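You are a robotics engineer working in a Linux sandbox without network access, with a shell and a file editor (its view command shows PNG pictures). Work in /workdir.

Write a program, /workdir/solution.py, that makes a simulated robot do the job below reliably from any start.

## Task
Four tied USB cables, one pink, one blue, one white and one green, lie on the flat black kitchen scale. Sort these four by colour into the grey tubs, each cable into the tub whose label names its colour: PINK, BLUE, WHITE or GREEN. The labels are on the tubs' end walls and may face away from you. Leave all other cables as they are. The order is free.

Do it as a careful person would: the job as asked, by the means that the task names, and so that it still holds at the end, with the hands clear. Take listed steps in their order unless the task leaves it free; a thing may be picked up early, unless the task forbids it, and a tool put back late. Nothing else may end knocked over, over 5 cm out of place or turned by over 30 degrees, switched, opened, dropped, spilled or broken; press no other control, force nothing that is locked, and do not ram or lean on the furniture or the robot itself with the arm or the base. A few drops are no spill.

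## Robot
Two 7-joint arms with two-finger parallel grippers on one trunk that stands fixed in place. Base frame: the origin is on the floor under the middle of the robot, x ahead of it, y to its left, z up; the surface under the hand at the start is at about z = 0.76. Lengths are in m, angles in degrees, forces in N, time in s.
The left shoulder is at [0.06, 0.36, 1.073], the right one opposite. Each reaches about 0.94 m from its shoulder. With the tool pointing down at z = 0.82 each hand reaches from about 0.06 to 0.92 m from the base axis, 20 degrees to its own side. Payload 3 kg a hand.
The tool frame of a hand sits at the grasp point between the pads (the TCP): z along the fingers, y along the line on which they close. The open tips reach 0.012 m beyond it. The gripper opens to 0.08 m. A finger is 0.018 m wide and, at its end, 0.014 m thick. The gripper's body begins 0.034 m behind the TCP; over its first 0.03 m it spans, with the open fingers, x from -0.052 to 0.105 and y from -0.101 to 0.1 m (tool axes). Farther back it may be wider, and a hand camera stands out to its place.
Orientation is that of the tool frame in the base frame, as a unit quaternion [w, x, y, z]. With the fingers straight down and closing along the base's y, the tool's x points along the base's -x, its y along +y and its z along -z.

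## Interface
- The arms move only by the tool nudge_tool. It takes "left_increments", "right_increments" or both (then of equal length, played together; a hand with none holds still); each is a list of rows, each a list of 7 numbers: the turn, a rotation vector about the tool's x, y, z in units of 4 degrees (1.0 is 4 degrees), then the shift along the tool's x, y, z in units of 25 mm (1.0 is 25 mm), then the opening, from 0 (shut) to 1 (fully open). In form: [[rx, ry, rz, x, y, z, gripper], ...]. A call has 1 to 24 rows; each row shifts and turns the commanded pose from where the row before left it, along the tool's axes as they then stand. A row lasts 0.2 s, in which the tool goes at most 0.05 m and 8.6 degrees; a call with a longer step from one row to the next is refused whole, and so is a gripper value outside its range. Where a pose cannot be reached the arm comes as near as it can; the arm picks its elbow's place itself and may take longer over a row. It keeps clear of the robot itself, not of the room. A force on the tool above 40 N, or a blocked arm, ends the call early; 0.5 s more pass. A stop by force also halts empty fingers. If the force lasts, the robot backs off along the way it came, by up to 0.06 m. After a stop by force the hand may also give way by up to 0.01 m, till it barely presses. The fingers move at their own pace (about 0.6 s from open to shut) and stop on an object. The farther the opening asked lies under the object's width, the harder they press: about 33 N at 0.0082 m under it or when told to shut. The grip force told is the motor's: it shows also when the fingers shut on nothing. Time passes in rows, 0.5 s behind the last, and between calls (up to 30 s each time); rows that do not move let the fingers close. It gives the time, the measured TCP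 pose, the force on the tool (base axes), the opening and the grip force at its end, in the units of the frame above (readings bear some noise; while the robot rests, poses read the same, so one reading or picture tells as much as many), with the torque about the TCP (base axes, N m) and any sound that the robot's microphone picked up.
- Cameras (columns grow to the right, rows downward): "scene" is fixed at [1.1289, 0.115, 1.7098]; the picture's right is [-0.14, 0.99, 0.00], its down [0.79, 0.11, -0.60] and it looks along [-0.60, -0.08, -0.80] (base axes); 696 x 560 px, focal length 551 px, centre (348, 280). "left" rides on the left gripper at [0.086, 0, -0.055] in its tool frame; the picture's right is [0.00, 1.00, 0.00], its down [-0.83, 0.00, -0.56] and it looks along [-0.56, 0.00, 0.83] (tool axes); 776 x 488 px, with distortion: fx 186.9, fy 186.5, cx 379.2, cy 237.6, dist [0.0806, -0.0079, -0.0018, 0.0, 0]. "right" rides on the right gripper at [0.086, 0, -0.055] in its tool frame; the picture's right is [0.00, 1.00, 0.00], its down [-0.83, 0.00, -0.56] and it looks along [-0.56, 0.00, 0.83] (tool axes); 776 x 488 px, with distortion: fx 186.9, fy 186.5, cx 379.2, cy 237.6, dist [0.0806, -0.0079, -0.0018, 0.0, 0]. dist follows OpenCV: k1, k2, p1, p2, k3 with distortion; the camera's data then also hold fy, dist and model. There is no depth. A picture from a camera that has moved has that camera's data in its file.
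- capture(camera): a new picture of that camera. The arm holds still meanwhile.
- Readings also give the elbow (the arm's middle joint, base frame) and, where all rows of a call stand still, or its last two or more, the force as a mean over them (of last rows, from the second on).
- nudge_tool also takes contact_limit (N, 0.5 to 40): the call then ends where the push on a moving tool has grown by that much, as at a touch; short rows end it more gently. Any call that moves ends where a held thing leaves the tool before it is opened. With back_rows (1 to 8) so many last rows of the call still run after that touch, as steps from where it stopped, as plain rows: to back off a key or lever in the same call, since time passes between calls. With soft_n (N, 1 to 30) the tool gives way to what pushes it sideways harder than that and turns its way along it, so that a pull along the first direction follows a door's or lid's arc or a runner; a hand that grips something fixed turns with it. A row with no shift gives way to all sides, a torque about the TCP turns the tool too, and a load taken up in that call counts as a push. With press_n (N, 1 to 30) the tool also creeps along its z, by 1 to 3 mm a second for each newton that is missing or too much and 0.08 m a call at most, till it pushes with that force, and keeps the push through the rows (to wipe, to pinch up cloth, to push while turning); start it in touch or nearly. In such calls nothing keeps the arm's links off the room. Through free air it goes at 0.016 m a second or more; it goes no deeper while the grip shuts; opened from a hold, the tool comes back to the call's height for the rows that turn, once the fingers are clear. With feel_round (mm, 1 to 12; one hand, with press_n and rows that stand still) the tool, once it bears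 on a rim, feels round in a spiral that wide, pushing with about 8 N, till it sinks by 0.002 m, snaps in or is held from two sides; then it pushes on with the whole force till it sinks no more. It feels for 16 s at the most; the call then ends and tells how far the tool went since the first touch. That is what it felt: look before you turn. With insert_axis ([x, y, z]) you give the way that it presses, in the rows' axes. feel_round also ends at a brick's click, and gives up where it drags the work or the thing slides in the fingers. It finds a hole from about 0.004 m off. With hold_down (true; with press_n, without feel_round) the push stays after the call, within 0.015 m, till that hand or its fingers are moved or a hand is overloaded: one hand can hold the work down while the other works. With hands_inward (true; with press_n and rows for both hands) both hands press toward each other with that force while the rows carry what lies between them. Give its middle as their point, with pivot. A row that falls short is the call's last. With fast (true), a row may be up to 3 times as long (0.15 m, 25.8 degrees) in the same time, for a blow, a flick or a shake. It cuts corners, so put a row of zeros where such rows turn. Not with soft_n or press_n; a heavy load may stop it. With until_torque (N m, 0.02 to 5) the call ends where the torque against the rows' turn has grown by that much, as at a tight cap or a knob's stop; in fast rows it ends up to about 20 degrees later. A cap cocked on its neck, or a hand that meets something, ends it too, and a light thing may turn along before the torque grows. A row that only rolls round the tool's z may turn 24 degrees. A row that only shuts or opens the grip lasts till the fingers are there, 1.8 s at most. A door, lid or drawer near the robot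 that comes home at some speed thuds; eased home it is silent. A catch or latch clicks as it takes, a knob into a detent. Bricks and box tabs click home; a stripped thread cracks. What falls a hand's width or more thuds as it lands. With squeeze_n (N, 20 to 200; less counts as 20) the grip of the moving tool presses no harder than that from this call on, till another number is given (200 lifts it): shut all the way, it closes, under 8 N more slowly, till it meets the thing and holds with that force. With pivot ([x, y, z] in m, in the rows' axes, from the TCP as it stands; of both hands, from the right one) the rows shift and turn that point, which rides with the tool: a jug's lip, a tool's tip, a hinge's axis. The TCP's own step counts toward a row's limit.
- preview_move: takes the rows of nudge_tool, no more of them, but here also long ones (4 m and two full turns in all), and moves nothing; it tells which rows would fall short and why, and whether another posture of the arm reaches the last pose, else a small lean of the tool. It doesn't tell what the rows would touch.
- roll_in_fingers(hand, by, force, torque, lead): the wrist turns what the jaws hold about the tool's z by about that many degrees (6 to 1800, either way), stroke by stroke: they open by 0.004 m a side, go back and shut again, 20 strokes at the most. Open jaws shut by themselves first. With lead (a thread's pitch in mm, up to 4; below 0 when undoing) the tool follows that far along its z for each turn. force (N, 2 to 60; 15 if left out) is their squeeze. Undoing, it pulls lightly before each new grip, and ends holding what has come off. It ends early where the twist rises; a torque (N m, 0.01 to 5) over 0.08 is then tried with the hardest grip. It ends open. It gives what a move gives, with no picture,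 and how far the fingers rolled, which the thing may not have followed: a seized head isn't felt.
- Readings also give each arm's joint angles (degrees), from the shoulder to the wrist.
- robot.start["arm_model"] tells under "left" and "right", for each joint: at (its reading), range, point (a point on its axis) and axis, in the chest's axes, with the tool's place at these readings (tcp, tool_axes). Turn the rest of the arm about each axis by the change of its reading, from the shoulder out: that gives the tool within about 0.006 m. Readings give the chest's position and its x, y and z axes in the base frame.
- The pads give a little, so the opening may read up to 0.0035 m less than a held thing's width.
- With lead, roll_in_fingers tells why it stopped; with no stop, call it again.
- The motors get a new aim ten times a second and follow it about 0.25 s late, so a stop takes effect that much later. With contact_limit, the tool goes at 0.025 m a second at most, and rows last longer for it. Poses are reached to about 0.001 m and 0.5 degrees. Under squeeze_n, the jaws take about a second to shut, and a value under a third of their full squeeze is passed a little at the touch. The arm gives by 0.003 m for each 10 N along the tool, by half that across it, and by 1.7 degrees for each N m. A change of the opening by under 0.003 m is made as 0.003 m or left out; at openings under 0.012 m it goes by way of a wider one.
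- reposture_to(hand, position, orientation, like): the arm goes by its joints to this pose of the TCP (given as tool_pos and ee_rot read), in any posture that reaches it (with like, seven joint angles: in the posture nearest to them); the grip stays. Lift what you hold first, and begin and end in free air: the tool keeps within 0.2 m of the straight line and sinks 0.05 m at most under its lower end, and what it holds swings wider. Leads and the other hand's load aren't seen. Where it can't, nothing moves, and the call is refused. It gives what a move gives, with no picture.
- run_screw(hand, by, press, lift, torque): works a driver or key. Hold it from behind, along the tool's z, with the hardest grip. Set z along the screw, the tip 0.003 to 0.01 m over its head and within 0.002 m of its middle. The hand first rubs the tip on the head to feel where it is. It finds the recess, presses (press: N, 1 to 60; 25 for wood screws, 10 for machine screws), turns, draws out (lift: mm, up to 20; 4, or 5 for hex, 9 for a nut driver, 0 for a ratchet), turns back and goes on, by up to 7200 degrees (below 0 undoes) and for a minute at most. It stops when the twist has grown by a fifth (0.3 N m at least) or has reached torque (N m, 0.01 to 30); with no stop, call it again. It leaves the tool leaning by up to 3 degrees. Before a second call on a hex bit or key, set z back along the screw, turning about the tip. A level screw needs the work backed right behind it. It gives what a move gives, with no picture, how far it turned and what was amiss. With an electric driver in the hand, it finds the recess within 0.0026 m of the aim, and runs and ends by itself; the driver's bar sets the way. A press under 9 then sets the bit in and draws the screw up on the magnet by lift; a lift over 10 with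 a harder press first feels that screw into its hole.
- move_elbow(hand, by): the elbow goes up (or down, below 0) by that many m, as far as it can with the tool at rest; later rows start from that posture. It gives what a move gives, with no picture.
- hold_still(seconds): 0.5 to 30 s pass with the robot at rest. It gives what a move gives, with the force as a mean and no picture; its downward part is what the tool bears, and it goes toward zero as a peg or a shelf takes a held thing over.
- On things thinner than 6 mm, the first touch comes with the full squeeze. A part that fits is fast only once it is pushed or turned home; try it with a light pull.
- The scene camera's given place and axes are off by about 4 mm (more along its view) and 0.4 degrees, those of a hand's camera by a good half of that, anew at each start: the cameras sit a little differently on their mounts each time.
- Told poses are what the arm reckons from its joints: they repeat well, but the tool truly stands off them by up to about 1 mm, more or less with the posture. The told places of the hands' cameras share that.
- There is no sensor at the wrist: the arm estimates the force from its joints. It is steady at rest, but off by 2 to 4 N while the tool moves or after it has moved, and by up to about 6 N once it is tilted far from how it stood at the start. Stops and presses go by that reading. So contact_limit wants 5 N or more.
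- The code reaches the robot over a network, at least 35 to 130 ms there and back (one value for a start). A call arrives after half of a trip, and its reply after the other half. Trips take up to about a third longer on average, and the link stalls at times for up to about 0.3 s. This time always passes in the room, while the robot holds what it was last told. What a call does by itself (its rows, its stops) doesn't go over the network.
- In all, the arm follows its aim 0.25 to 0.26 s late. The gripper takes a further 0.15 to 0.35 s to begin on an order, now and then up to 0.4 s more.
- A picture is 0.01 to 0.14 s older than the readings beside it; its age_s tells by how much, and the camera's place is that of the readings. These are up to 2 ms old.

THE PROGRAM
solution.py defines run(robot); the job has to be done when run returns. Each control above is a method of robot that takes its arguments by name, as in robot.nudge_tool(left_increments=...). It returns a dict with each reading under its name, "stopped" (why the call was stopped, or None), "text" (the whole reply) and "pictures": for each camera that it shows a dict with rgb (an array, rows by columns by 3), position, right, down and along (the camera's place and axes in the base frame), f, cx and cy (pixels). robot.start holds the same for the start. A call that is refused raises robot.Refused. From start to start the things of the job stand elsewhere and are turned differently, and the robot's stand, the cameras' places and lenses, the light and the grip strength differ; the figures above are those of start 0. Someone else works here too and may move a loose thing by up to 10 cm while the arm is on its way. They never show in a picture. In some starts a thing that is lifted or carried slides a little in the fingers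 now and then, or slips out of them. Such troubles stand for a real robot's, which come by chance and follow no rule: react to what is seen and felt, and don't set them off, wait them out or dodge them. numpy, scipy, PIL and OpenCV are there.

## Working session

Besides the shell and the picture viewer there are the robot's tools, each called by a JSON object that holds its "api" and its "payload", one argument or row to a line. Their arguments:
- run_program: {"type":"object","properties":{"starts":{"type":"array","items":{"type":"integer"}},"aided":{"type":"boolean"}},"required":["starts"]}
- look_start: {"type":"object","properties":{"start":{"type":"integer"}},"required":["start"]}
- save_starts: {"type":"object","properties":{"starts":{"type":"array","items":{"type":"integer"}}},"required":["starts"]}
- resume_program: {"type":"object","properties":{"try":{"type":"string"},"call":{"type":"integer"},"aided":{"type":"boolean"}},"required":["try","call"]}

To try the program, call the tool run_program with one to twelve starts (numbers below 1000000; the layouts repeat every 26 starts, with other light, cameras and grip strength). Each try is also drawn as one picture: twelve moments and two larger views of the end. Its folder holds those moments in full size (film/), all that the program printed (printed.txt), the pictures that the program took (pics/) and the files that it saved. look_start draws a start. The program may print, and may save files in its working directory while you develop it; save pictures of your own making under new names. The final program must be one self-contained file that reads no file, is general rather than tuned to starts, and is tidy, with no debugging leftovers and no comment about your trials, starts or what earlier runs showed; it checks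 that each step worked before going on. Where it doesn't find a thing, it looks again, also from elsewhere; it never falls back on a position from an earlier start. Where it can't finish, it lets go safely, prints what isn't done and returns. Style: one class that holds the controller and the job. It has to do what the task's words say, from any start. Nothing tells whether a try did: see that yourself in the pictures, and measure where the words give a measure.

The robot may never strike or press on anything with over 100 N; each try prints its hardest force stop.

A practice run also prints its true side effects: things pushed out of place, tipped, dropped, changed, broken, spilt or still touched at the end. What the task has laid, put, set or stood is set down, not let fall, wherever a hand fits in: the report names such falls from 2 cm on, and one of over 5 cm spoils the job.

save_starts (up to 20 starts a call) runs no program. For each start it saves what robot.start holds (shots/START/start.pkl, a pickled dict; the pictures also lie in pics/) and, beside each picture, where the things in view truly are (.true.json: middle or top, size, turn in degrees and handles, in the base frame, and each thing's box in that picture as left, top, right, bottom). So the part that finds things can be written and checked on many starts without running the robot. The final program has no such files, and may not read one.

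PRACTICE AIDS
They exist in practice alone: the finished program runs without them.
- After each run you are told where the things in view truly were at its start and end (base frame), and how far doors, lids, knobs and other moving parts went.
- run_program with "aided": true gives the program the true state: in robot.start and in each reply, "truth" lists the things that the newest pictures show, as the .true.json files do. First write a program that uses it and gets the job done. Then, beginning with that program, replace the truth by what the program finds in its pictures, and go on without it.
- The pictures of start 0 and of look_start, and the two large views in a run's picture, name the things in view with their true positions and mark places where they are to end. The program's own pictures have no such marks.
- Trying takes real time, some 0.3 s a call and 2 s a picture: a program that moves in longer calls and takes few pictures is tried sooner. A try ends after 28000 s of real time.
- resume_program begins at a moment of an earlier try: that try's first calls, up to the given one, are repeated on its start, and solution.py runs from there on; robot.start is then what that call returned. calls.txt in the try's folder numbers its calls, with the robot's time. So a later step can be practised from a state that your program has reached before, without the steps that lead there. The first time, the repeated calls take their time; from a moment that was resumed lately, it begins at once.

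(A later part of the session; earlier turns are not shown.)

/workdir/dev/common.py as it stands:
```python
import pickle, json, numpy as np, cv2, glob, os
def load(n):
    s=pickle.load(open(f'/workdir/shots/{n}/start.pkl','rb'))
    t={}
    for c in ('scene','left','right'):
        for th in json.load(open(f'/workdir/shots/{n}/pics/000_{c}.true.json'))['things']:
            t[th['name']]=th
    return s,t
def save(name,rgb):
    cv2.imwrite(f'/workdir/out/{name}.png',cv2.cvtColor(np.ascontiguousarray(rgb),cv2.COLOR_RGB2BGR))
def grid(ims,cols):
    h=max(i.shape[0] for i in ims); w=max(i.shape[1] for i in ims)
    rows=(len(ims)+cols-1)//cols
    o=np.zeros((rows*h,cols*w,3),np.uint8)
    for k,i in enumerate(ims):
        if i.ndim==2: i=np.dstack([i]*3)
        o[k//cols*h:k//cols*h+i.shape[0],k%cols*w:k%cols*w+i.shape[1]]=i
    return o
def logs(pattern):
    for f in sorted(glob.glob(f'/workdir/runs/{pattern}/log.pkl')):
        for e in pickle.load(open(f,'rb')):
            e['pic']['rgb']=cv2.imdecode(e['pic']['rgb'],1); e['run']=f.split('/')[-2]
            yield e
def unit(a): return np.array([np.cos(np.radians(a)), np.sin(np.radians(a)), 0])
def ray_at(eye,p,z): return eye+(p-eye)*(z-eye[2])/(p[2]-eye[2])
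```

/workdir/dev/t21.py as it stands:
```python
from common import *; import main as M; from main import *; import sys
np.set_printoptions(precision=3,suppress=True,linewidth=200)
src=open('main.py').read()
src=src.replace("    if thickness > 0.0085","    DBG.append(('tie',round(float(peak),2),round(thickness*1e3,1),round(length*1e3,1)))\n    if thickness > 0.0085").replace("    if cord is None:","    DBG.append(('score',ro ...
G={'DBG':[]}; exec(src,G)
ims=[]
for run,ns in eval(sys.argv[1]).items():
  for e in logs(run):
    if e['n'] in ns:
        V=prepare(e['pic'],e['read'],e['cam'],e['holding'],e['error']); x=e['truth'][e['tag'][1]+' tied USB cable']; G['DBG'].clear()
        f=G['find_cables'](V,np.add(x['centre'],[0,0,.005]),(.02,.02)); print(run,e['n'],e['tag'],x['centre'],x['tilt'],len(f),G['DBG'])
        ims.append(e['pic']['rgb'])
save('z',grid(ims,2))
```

```bash
cd /workdir/runs; sed -n '/#7[5-9] /,/#125 /p' 017_start8/trace.txt | cut -c1-210 | head -70; echo; sed -n '/#149 /,/#178 /p' 017_start8/trace.txt | cut -c1-210 | grep -v locate
```

```text
#75 t=101 ('pick', 'blue') .. stop stopped in row 2 (left hand): the force on the tool changed by as much as was asked; the commanded pose now lies on the row's line, as far along as the tool got [0.6055, -0.01
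#75 t=103 ('pick', 'blue') .. move left [ 0.6053 -0.0155  0.7915] -91.0939 calls 1 err [ 0.2025 -0.2381 11.5   ] [-0.6, 0.7, -0.5]
#76 t=104 ('pick', 'blue') .. move left [ 0.6055 -0.0157  0.835 ] None calls 1 err [-0.8  0.5 -1.3] [-0.2, 1.2, -0.9]
#76 t=104 ('pick', 'blue') !! pick None 0.04 calls 3
#76 t=104 ('slide', 'blue') !! room [ 0.6053 -0.0155  0.7906] -91 [ 0.6166 -0.0253  0.7906]
#77 t=107 ('slide', 'blue') .. move left [ 0.6053 -0.0155  0.8337] -181.0939 calls 1 err [ 0.1025 -0.2381  1.2   ] [-1.5, -0.2, -0.1]
#78 t=107 ('slide', 'blue') .. stop stopped in row 1 (left hand): the force on the tool changed by as much as was asked; the commanded pose now lies on the row's line, as far along as the tool got [0.6052, -0.0
#78 t=109 ('slide', 'blue') .. move left [ 0.6053 -0.0155  0.7966] -181.0939 calls 1 err [-0.0975  0.1619  6.729 ] [-1.2, -0.1, 0.7]
#79 t=110 ('slide', 'blue') .. move left [ 0.6166 -0.0253  0.8033] -181.0939 calls 1 err [ 0.098  -0.9787 -0.2   ] [-2.4, 2.2, 5.4]
#80 t=111 ('slide', 'blue') .. move left [ 0.6167 -0.0263  0.835 ] None calls 1 err [-0.4  0.5 -1.1] [-1.9, 1.6, -0.3]
#81 t=114 ('locate', 'blue') .. move left [ 0.6159 -0.0673  0.89  ] -91.0939 calls 1 err [-0.4173  0.6925 -1.    ] [-1.4, 0.5, -0.9]
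#83 t=115 ('locate', 'blue') .. move left [ 0.6165 -0.0255  0.8356] -90.7857 calls 1 err [1.2427 0.5238 0.529 ] [-1.7, 0.6, -0.7]
#84 t=115 ('locate', 'blue') .. locate True 2 [ 0.6165 -0.0257  0.7899] -91 ([0.612, -0.026, 0.785], -91.0, 0)
#85 t=116 ('pick', 'blue') .. move left [ 0.6165 -0.0257  0.8361] -90.7857 calls 1 err [-0.3361 -0.3877 -0.2   ] [-2.0, 0.4, -0.7]
#86 t=116 ('pick', 'blue') .. stop stopped in row 2 (left hand): the force on the tool changed by as much as was asked; the commanded pose now lies on the row's line, as far along as the tool got [0.617, -0.026
#86 t=119 ('pick', 'blue') .. move left [ 0.6165 -0.0257  0.7915] -90.7857 calls 1 err [ 0.4639 -0.8877 11.3   ] [-0.4, 1.1, -0.7]
#87 t=119 ('pick', 'blue') .. move left [ 0.617  -0.0266  0.835 ] None calls 1 err [ 0.1  1.1 -0.6] [-0.5, 1.2, -1.4]
#87 t=119 ('pick', 'blue') !! pick None 0.04 calls 3
#87 t=119 ('slide', 'blue') !! room [ 0.6165 -0.0257  0.7899] -91 [ 0.6315 -0.0259  0.7899]
#88 t=122 ('slide', 'blue') .. move left [ 0.6165 -0.0257  0.8344] -0.7857 calls 1 err [ 0.3639 -0.0877  0.8   ] [-1.5, 1.0, -1.0]
#89 t=122 ('slide', 'blue') .. stop stopped in row 1 (left hand): the force on the tool changed by as much as was asked; the commanded pose now lies on the row's line, as far along as the tool got [0.617, -0.02
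#89 t=125 ('slide', 'blue') .. move left [ 0.6165 -0.0257  0.7959] -0.7857 calls 1 err [ 0.4639 -0.3877  7.3561] [-1.6, 0.5, 0.2]
#90 t=126 ('slide', 'blue') .. move left [ 0.6315 -0.0259  0.8033] -0.7857 calls 1 err [-0.2347  0.518  -0.2   ] [-2.1, 0.6, 4.9]
#91 t=126 ('slide', 'blue') .. move left [ 0.6313 -0.0254  0.835 ] None calls 1 err [ 0.2  0.3 -1.7] [-2.1, 1.0, 0.3]
#92 t=130 ('locate', 'blue') .. move left [ 0.6307 -0.0664  0.89  ] -90.7857 calls 1 err [-0.4378 -0.3039  0.5   ] [-1.7, 1.4, 0.2]
#94 t=131 ('locate', 'blue') .. move left [ 0.6291 -0.0257  0.835 ] -90.9221 calls 1 err [-0.348   0.1089 -0.3   ] [-0.9, 0.9, -0.5]
#95 t=131 ('locate', 'blue') .. locate True 2 [ 0.6295 -0.0258  0.7894] -91 ([0.626, -0.025, 0.785], -90.0, 0)
#96 t=132 ('locate', 'blue') .. move left [ 0.6288 -0.0256  0.89  ] None calls 1 err [-0.1 -0.5  0.4] [-0.1, 0.7, -1.2]
#97 t=135 ('locate', 'blue') .. move left [0.5  0.42 1.05] 0 calls 1 err [-2.2 -0.4  0. ] [-0.6, -0.3, 0.6]
#98 t=139 ('locate', 'green') .. move right [0.7149 0.0418 0.89  ] 82.8411 calls 1 err [-0.2216 -0.6352 -0.8   ] [-0.9, -0.1, -0.5]
#100 t=140 ('locate', 'green') .. move right [ 7.128e-01 -4.000e-04  8.350e-01] 90.7824 calls 1 err [0.5525 0.6086 0.4   ] [0.4, 0.5, -0.2]
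#101 t=140 ('locate', 'green') .. locate True 2 [ 7.131e-01 -2.000e-04  7.892e-01] -89 ([0.711, 0.0, 0.785], -90.0, 0)
#102 t=142 ('pick', 'green') .. move right [ 7.131e-01 -2.000e-04  8.354e-01] 90.7824 calls 1 err [-0.194  -0.1444  0.3   ] [-0.5, 1.3, -0.2]
#103 t=144 ('pick', 'green') .. move right [ 7.131e-01 -2.000e-04  7.915e-01] 90.7824 calls 1 err [ 0.406  -0.0444  0.2   ] [-0.9, 0.4, -0.5]
#104 t=145 ('pick', 'green') .. pick 0.0137 0.0195 calls 3
#105 t=146 ('pick', 'green') .. move right [ 0.7134 -0.      0.8487] None calls 1 err [-0.1  0.3 -0.1] [0.8, 0.2, 0.1]
#107 t=150 ('overtub', 'green') !! DROP 4 [ 0.6764 -0.2313  0.8489]
#109 t=153 ('overtub', 'green') .. move right [ 0.657  -0.347   0.8487] None calls 1 err [ 0.2 -0.4  0.9] [0.7, 1.9, 2.1]
#110 t=155 ('overtub', 'green') .. move right [ 0.657  -0.347   0.8487] 27.0 calls 1 err [ 0.2  0.  -1.1] [-0.2, 1.0, -0.5]
#111 t=155 ('overtub', 'green') !! moved tub marked WHITE [0.65, -0.18, 0.782] -90.0 [0.676, -0.306, 0.782] -120.0
#111 t=155 ('overtub', 'green') !! moved tub marked GREEN [0.658, -0.347, 0.782] 117.0 [0.64, -0.434, 0.782] 85.0
#111 t=155 ('overtub', 'green') .. tub tub marked GREEN True 0.0 0.0
#112 t=156 ('overtub', 'green') .. move right [ 0.64   -0.434   0.8487] None calls 1 err [-0.6 -0.3  0.3] [1.1, 1.0, 0.1]
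#113 t=158 ('overtub', 'green') .. move right [ 0.64   -0.434   0.8487] -5.0 calls 1 err [ 0.1  0.1 -0.1] [-0.9, 1.4, -0.2]
#114 t=158 ('overtub', 'green') !! moved tub marked WHITE [0.676, -0.306, 0.782] -120.0 [0.683, -0.412, 0.782] -130.0
#114 t=158 ('overtub', 'green') !! moved tub marked GREEN [0.64, -0.434, 0.782] 85.0 [0.613, -0.494, 0.782] 52.0
#114 t=158 ('overtub', 'green') !! tub tub marked WHITE False 0.0483 -35.0
#115 t=160 ('overtub', 'green') .. move right [ 0.666 -0.434  0.965] 0 calls 1 err [-0.2 -0.7  0. ] [-0.7, 1.7, -1.2]
#116 t=160 ('overtub', 'green') .. tub tub marked GREEN True 0.0022 0.0
#117 t=161 ('overtub', 'green') .. move right [ 0.6108 -0.494   0.8487] None calls 1 err [1.1157 0.8    0.    ] [0.4, 1.2, 4.0]
#118 t=163 ('overtub', 'green') .. move right [ 0.6108 -0.494   0.8487] -38.0 calls 1 err [-0.1843  0.1    -0.3   ] [0.1, 0.6, 1.9]
#119 t=163 ('overtub', 'green') !! moved tub marked WHITE [0.685, -0.414, 0.782] -130.0 [0.686, -0.49, 0.782] -170.0
#119 t=163 ('overtub', 'green') !! moved tub marked GREEN [0.613, -0.494, 0.782] 52.0 [0.568, -0.516, 0.782] 23.0
#119 t=163 ('overtub', 'green') !! tub tub marked GREEN False 0.0481 -29.0
#120 t=165 ('overtub', 'green') .. move right [ 0.6368 -0.494   0.965 ] 0 calls 1 err [-0.6843 -0.3    -1.1   ] [-0.1, 0.8, -1.8]
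#121 t=165 ('overtub', 'green') .. tub tub marked GREEN True 0.0024 0.0
#122 t=167 ('overtub', 'green') .. move right [ 0.5656 -0.516   0.8487] None calls 1 err [1.0826 0.1    0.9   ] [0.1, 0.7, 1.6]
#123 t=171 ('overtub', 'green') .. move right [ 0.5656 -0.516   0.8487] 113.0 calls 1 err [-0.2174  0.5    -1.3   ] [1.2, 1.1, -0.1]
#124 t=171 ('overtub', 'green') !! moved tub marked WHITE [0.686, -0.491, 0.782] -170.0 [0.605, -0.446, 0.782] -136.0
#124 t=171 ('overtub', 'green') !! moved tub marked GREEN [0.568, -0.516, 0.782] 23.0 [0.539, -0.529, 0.782] 44.0
#124 t=171 ('overtub', 'green') .. tub tub marked WHITE True 0.0012 0.0
#125 t=172 ('overtub', 'green') .. move right [ 0.6056 -0.445   0.8487] None calls 1 err [-1.2174 -0.6     0.2   ] [-0.2, 0.8, -2.6]

#151 t=201 ('pick', 'white') .. move right [ 6.598e-01 -6.000e-04  8.347e-01] 90.3862 calls 1 err [-0.1575  0.3917  0.    ] [-0.7, 1.4, -0.8]
#152 t=201 ('pick', 'white') .. stop stopped in row 2 (right hand): the force on the tool changed by as much as was asked; the commanded pose now lies on the row's line, as far along as the tool got [0.6598, -0
#152 t=203 ('pick', 'white') .. move right [ 6.598e-01 -6.000e-04  7.915e-01] 90.3862 calls 1 err [ 0.0425  0.1917 12.    ] [0.1, 0.9, 0.8]
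#153 t=204 ('pick', 'white') .. move right [ 6.598e-01 -4.000e-04  8.350e-01] None calls 1 err [-0.2  0.1 -0.9] [0.3, -1.5, -0.3]
#153 t=204 ('pick', 'white') !! pick None 0.04 calls 3
#153 t=204 ('slide', 'white') !! room [ 6.598e-01 -6.000e-04  7.905e-01] -90 [ 0.6599 -0.0156  0.7905]
#154 t=207 ('slide', 'white') .. move right [ 6.598e-01 -6.000e-04  8.341e-01] 180.3862 calls 1 err [0.0425 0.1917 0.6   ] [1.0, 0.9, 0.1]
#155 t=207 ('slide', 'white') .. stop stopped in row 1 (right hand): the force on the tool changed by as much as was asked; the commanded pose now lies on the row's line, as far along as the tool got [0.6601, -
#155 t=209 ('slide', 'white') .. move right [ 6.598e-01 -6.000e-04  7.965e-01] 180.3862 calls 1 err [0.3425 0.2917 6.8084] [-1.4, 0.9, 1.1]
#156 t=210 ('slide', 'white') .. move right [ 0.6599 -0.0156  0.8033] 180.3862 calls 1 err [ 0.7414 -0.4086 -0.1   ] [-0.4, 2.4, 2.3]
#157 t=211 ('slide', 'white') .. move right [ 0.6606 -0.016   0.835 ] None calls 1 err [-0.7 -0.3 -1.5] [-0.6, 0.2, -0.4]
#162 t=216 ('pick', 'white') .. move right [ 0.6608 -0.0163  0.8355] 89.6501 calls 1 err [ 0.4337 -0.6227 -0.1   ] [-0.3, 1.2, -0.9]
#163 t=216 ('pick', 'white') .. stop stopped in row 2 (right hand): the force on the tool changed by as much as was asked; the commanded pose now lies on the row's line, as far along as the tool got [0.6603, -0
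#163 t=218 ('pick', 'white') .. move right [ 0.6608 -0.0163  0.7915] 89.6501 calls 1 err [-0.4663  0.2773 11.7   ] [0.4, 0.9, 0.6]
#164 t=220 ('pick', 'white') .. move right [ 0.6603 -0.016   0.835 ] None calls 1 err [ 0.4  0.3 -0.2] [0.0, 1.3, -0.2]
#164 t=220 ('pick', 'white') !! pick None 0.04 calls 3
#164 t=220 ('slide', 'white') !! room [ 0.6608 -0.0163  0.7908] -90 [ 0.6722 -0.026   0.7908]
#165 t=223 ('slide', 'white') .. move right [ 0.6608 -0.0163  0.8348] 179.6501 calls 1 err [0.3337 0.0773 0.4   ] [0.4, 0.8, -0.9]
#166 t=223 ('slide', 'white') .. stop stopped in row 1 (right hand): the force on the tool changed by as much as was asked; the commanded pose now lies on the row's line, as far along as the tool got [0.6606, -
#166 t=225 ('slide', 'white') .. move right [ 0.6608 -0.0163  0.7968] 179.6501 calls 1 err [-0.1663  0.4773  6.4825] [-0.1, 1.3, 1.1]
#167 t=226 ('slide', 'white') .. move right [ 0.6722 -0.026   0.8033] 179.6501 calls 1 err [ 0.2021 -0.4109  0.1   ] [-0.3, 0.8, 4.8]
#168 t=226 ('slide', 'white') .. move right [ 0.6724 -0.0264  0.835 ] None calls 1 err [-0.2 -0.2 -1.9] [0.7, 0.2, -0.4]
#173 t=232 ('pick', 'white') .. move right [ 0.6737 -0.0277  0.8358] 90.4196 calls 1 err [ 0.441  -0.9619 -0.3   ] [1.3, 0.4, 0.1]
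#174 t=234 ('pick', 'white') .. move right [ 0.6737 -0.0277  0.7915] 90.4196 calls 1 err [-0.059   0.2381 -0.3   ] [0.4, 1.5, 0.0]
#175 t=235 ('pick', 'white') .. pick 0.0133 0.019 calls 3
#176 t=236 ('pick', 'white') .. move right [ 0.6735 -0.0276  0.8483] None calls 1 err [ 0.6  0.6 -1.3] [1.0, 0.4, -2.2]
#178 t=238 ('overtub', 'white') !! DROP 1 [ 0.6538 -0.1407  0.8485]
```

```bash
cd /workdir/runs; grep -E "'pick'" 017_start19/trace.txt | cut -c1-200 | head -30; grep -E "'pick'" 017_start12/trace.txt | cut -c1-200 | sed -n 9,20p
```

```text
#9 t=18 ('pick', 'pink') .. move left [0.5491 0.0498 0.8347] -89.3697 calls 1 err [0.7001 0.5    0.6   ] [2.0, -0.8, -2.0]
#10 t=20 ('pick', 'pink') .. move left [0.5491 0.0498 0.7915] -89.3697 calls 1 err [-1.2999 -0.1    -0.8   ] [0.0, 0.1, -0.3]
#11 t=22 ('pick', 'pink') .. pick 0.0126 0.0187 calls 3
#12 t=23 ('pick', 'pink') .. move left [0.5479 0.0498 0.8476] None calls 1 err [ 0.8 -0.1  0.8] [0.7, -0.4, -2.3]
#26 t=35 ('pick', 'pink') .. move left [0.5663 0.1156 0.8356] -91.7854 calls 1 err [ 0.4944  0.1106 -0.8   ] [0.6, -0.5, -1.5]
#27 t=35 ('pick', 'pink') .. stop stopped in row 2 (left hand): the force on the tool changed by as much as was asked; the commanded pose now lies on the row's line, as far along as the tool got [0.56
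#27 t=37 ('pick', 'pink') .. move left [0.5663 0.1156 0.7915] -91.7854 calls 1 err [ 0.5944 -0.3894 12.    ] [-0.2, 0.1, -0.1]
#28 t=38 ('pick', 'pink') .. move left [0.5669 0.1152 0.835 ] None calls 1 err [-0.6  0.3 -0.3] [1.2, 1.0, -0.8]
#28 t=38 ('pick', 'pink') !! pick None 0.0401 calls 3
#38 t=51 ('pick', 'pink') .. move left [0.566  0.0998 0.8345] -92.2566 calls 1 err [ 0.4781  0.3654 -0.3   ] [1.0, -0.6, -1.1]
#39 t=51 ('pick', 'pink') .. stop stopped in row 2 (left hand): the force on the tool changed by as much as was asked; the commanded pose now lies on the row's line, as far along as the tool got [0.56
#39 t=54 ('pick', 'pink') .. move left [0.566  0.0998 0.7915] -92.2566 calls 1 err [ 0.2781 -0.1346 11.9   ] [1.7, -1.0, 0.4]
#40 t=54 ('pick', 'pink') .. move left [0.5663 0.0997 0.835 ] None calls 1 err [ 0.2  0.6 -0.7] [1.9, 0.4, -0.9]
#40 t=54 ('pick', 'pink') !! pick None 0.0401 calls 3
#53 t=69 ('pick', 'blue') .. move left [0.6046 0.0483 0.8363] -90.2684 calls 1 err [-0.3088  0.1885 -0.9   ] [2.1, -1.6, -0.4]
#54 t=69 ('pick', 'blue') .. stop stopped in row 2 (left hand): the force on the tool changed by as much as was asked; the commanded pose now lies on the row's line, as far along as the tool got [0.60
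#54 t=72 ('pick', 'blue') .. move left [0.6046 0.0483 0.7915] -90.2684 calls 1 err [ 0.9912  0.0885 12.    ] [0.9, -0.3, -0.5]
#55 t=73 ('pick', 'blue') .. move left [0.6056 0.0484 0.835 ] None calls 1 err [-0.8  0.2 -0. ] [0.6, -1.7, 0.1]
#55 t=73 ('pick', 'blue') !! pick None 0.0401 calls 3
#65 t=86 ('pick', 'blue') .. move left [0.6032 0.0332 0.835 ] -90.4268 calls 1 err [0.3429 0.8097 0.    ] [0.0, 0.0, 0.2]
#66 t=86 ('pick', 'blue') .. stop stopped in row 2 (left hand): the force on the tool changed by as much as was asked; the commanded pose now lies on the row's line, as far along as the tool got [0.60
#66 t=88 ('pick', 'blue') .. move left [0.6032 0.0332 0.7915] -90.4268 calls 1 err [ 0.7429 -0.6903 12.1   ] [1.2, -0.4, 0.0]
#67 t=89 ('pick', 'blue') .. move left [0.6039 0.0325 0.835 ] None calls 1 err [-0.4  0.8 -1.2] [0.9, -0.2, -0.5]
#67 t=89 ('pick', 'blue') !! pick None 0.0401 calls 3
#77 t=103 ('pick', 'blue') .. move left [0.6176 0.0313 0.8347] -91.0508 calls 1 err [-0.1141 -0.0491 -0.1   ] [2.5, -0.2, -1.3]
#78 t=103 ('pick', 'blue') .. stop stopped in row 2 (left hand): the force on the tool changed by as much as was asked; the commanded pose now lies on the row's line, as far along as the tool got [0.6
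#78 t=105 ('pick', 'blue') .. move left [0.6176 0.0313 0.7915] -91.0508 calls 1 err [ 0.3859 -0.5491 11.9   ] [1.3, 0.8, -1.0]
#79 t=106 ('pick', 'blue') .. move left [0.618  0.0308 0.835 ] None calls 1 err [ 0.3  0.3 -0.3] [1.3, -1.1, 0.4]
#79 t=106 ('pick', 'blue') !! pick None 0.0401 calls 3
#97 t=136 ('pick', 'green') .. move right [0.7259 0.07   0.8338] 92.1319 calls 1 err [ 0.2734 -0.0055  0.4   ] [-1.1, -0.3, -0.3]
#44 t=55 ('pick', 'blue') .. move left [ 0.5534 -0.0514  0.8352] -90.7853 calls 1 err [-0.3732 -0.4524  0.1   ] [-1.0, -1.0, -1.1]
#45 t=57 ('pick', 'blue') .. move left [ 0.5534 -0.0514  0.7915] -90.7853 calls 1 err [ 0.4268 -0.4524 -0.1   ] [-0.4, 1.4, 1.6]
#46 t=58 ('pick', 'blue') .. pick 0.0135 0.0185 calls 3
#47 t=59 ('pick', 'blue') .. move left [ 0.5539 -0.0518  0.8485] None calls 1 err [-1.3  1.2 -0.3] [0.3, 1.3, -2.4]
#61 t=70 ('pick', 'blue') .. move left [ 0.5602 -0.028   0.8375] -90.8695 calls 1 err [-0.3379  0.5942  0.3   ] [0.6, 0.6, -0.4]
#62 t=70 ('pick', 'blue') .. stop stopped in row 2 (left hand): the force on the tool changed by as much as was asked; the commanded pose now lies on the row's line, as far along as the tool got [0.56
#62 t=73 ('pick', 'blue') .. move left [ 0.5602 -0.028   0.7915] -90.8695 calls 1 err [ 0.0621 -0.1058 12.8   ] [-1.0, -0.9, -2.0]
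#63 t=74 ('pick', 'blue') .. move left [ 0.5603 -0.0281  0.835 ] None calls 1 err [-0.4  0.6  0.4] [1.2, 0.5, 0.4]
#63 t=74 ('pick', 'blue') !! pick None 0.04 calls 3
#73 t=87 ('pick', 'blue') .. move left [ 0.5608 -0.04    0.8354] -90.5558 calls 1 err [ 0.5601 -0.0485  0.3   ] [-0.4, -0.5, 0.7]
#74 t=90 ('pick', 'blue') .. move left [ 0.5608 -0.04    0.7915] -90.5558 calls 1 err [-0.2399 -0.4485 -0.1   ] [1.3, -0.9, 0.5]
#75 t=91 ('pick', 'blue') .. pick 0.0134 0.0185 calls 3
```

```bash
cd /workdir/dev; python3 - <<'E'
from common import *
ims=[]
for e in logs('017_start8'):
    if e['n'] in (111,114): print(e['n'],e['read']['right_opening'],e['truth']['green tied USB cable']); ims.append(e['pic']['rgb'])
    if e['n'] in (57,58,59,60,61,62) : print(e['n'],e['tag'],{c:e['truth'][c+' tied USB cable']['centre'] for c in ('pink','blue','white')})
for r,ns in (('017_start10',(35,37)),('017_start14',(22,24))):
    for e in logs(r):
        if e['n'] in ns: ims.append(e['pic']['rgb'])
save('z',grid(ims,2))
E
grep -h "over True" ../runs/00[67]_*/trace.txt | sed 's/.*over True//' | awk '{print}' | tr -d '(),[]' | sed 's/array//' | awk '{ if ($3>0.004||$3<-0.005||$5>0.009||$6>3||$2<0.017) print }' | head -40; grep -n "pick None" ../runs/017_start8/trace.txt | head -3;  grep -n "DROP" ../runs/017_start8/trace.txt
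```

```text
57 ('locate', 'pink') {'pink': [0.557, 0.012, 0.785], 'blue': [0.602, 0.0, 0.785], 'white': [0.656, 0.001, 0.785]}
59 ('locate', 'blue') {'pink': [0.557, 0.012, 0.785], 'blue': [0.602, 0.0, 0.785], 'white': [0.656, 0.001, 0.785]}
61 ('locate', 'blue') {'pink': [0.557, 0.012, 0.785], 'blue': [0.602, 0.0, 0.785], 'white': [0.656, 0.001, 0.785]}
111 0.0123 {'name': 'green tied USB cable', 'centre': [0.695, -0.333, 0.803], 'size': [0.118, 0.04, 0.013], 'yaw': -158.0, 'tilt': 81, 'foot_top_z': [0.758, 0.847]}
114 0.0123 {'name': 'green tied USB cable', 'centre': [0.68, -0.443, 0.804], 'size': [0.118, 0.04, 0.013], 'yaw': 170.0, 'tilt': 81, 'foot_top_z': [0.759, 0.848]}
 2 0.0191 -0.0006  0.0008  0.011  1
 2 0.0172  0.0003 -0.0003  0.0135 1
 2 0.018 -0.0011  0.003   0.0093 0
 2 0.0182 -0.0003 -0.0023  0.0144 1
 2 0.0192 0.0011 0.0007 0.0106 0
 2 0.0182  0.0002 -0.0014  0.0119 1
 2 0.0191 -0.0013  0.0022  0.0106 1
 2 0.0186  0.0016 -0.0032  0.0091 0
 2 0.0192 -0.0001  0.0025  0.0107 1
 2 0.0175  0.0011 -0.0001  0.0107 1
 2 0.019 -0.0008  0.001   0.0132 0
 2 0.0182  0.0007 -0.0023  0.0112 0
 2 0.0185  0.0012 -0.0023  0.0118 1
 2 0.0188  0.0021 -0.0019  0.0092 0
 2 0.0188 0.0012 0.0028 0.0138 0
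 2 0.0175 0.0014 0.0015 0.0105 1
29:#33 t=51 ('pick', 'pink') !! pick None 0.04 calls 3
43:#45 t=67 ('pick', 'pink') !! pick None 0.04 calls 3
63:#64 t=88 ('pick', 'blue') !! pick None 0.04 calls 3
17:#19 t=39 ('overtub', 'pink') !! DROP 0 [0.5708 0.0685 0.8486]
110:#107 t=150 ('overtub', 'green') !! DROP 4 [ 0.6764 -0.2313  0.8489]
192:#178 t=238 ('overtub', 'white') !! DROP 1 [ 0.6538 -0.1407  0.8485]
239:#221 t=278 ('overtub', 'blue') !! DROP 3 [0.6594 0.152  0.8495]
```

View /workdir/out/z.png

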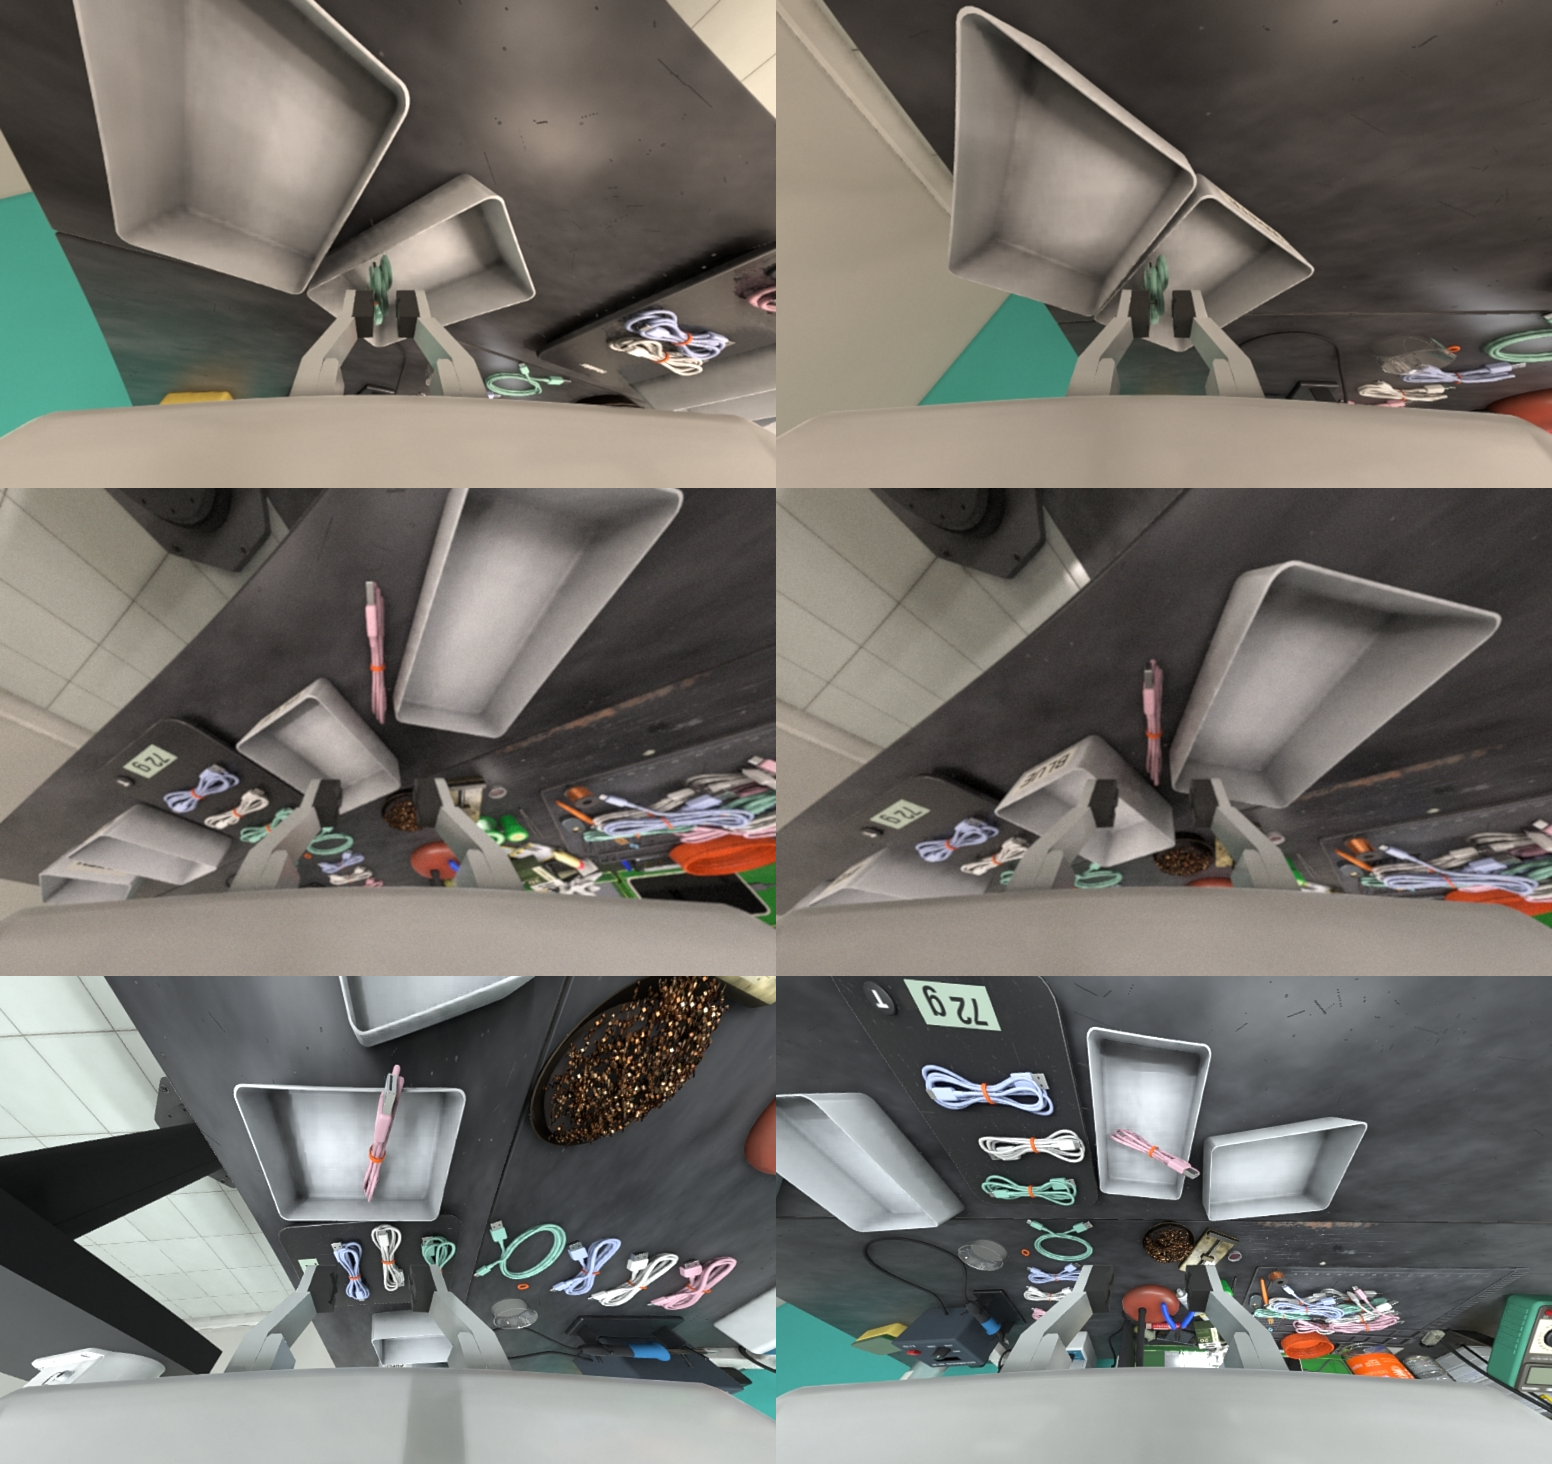

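```bash
cd /workdir/dev; sed -i 's/np.add(x\[.centre.\],\[0,0,.005\])/np.add(x["centre"],[0,0,DZ])/; s/^ims=\[\]/ims=[]; DZ=float(sys.argv[2]) if len(sys.argv)>2 else .005/' t21.py; python3 t21.py "{'017_start10':(35,37)}" .026;  python3 t21.py "{'017_start14':(18,22,26,191,195)}" .001; python3 t21.py "{'017_start19':(418,420,422)}" .01
```

```text
017_start10 35 ('locate', 'pink') [0.594, 0.284, 0.779] 90 1 [('tie', 1.09, np.float64(3.1), np.float64(10.3)), ('score', 1.07), ('pink', array([0.214, 0.06 ], dtype=float32), 0.014, 0.78)]
017_start10 37 ('locate', 'pink') [0.594, 0.284, 0.779] 90 0 [('tie', 1.1, np.float64(3.6), np.float64(8.8))]
017_start14 18 ('locate', 'pink') [0.701, 0.117, 0.804] 93 0 [('tie', 1.22, np.float64(3.4), np.float64(8.3))]
017_start14 22 ('locate', 'pink') [0.701, 0.117, 0.804] 93 0 [('tie', 1.22, np.float64(3.5), np.float64(8.2))]
017_start14 26 ('locate', 'pink') [0.701, 0.117, 0.804] 93 0 [('tie', 1.22, np.float64(3.5), np.float64(8.3))]
017_start14 191 ('locate', 'pink') [0.744, 0.127, 0.806] 88 0 [('tie', 1.21, np.float64(3.2), np.float64(8.4))]
017_start14 195 ('locate', 'pink') [0.744, 0.127, 0.806] 88 0 [('tie', 1.17, np.float64(3.3), np.float64(8.4))]
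017_start19 418 ('locate', 'green') [0.703, -0.271, 0.784] 90 0 [('tie', 1.21, np.float64(4.2), np.float64(8.8))]
017_start19 420 ('locate', 'green') [0.703, -0.271, 0.784] 90 1 [('tie', 1.18, np.float64(3.1), np.float64(10.1)), ('score', 0.77), ('green', array([-0.201, -0.072], dtype=float32), 0.03, 0.95)]
017_start19 422 ('locate', 'green') [0.703, -0.271, 0.784] 90 0 [('tie', 1.2, np.float64(3.9), np.float64(8.8))]
```

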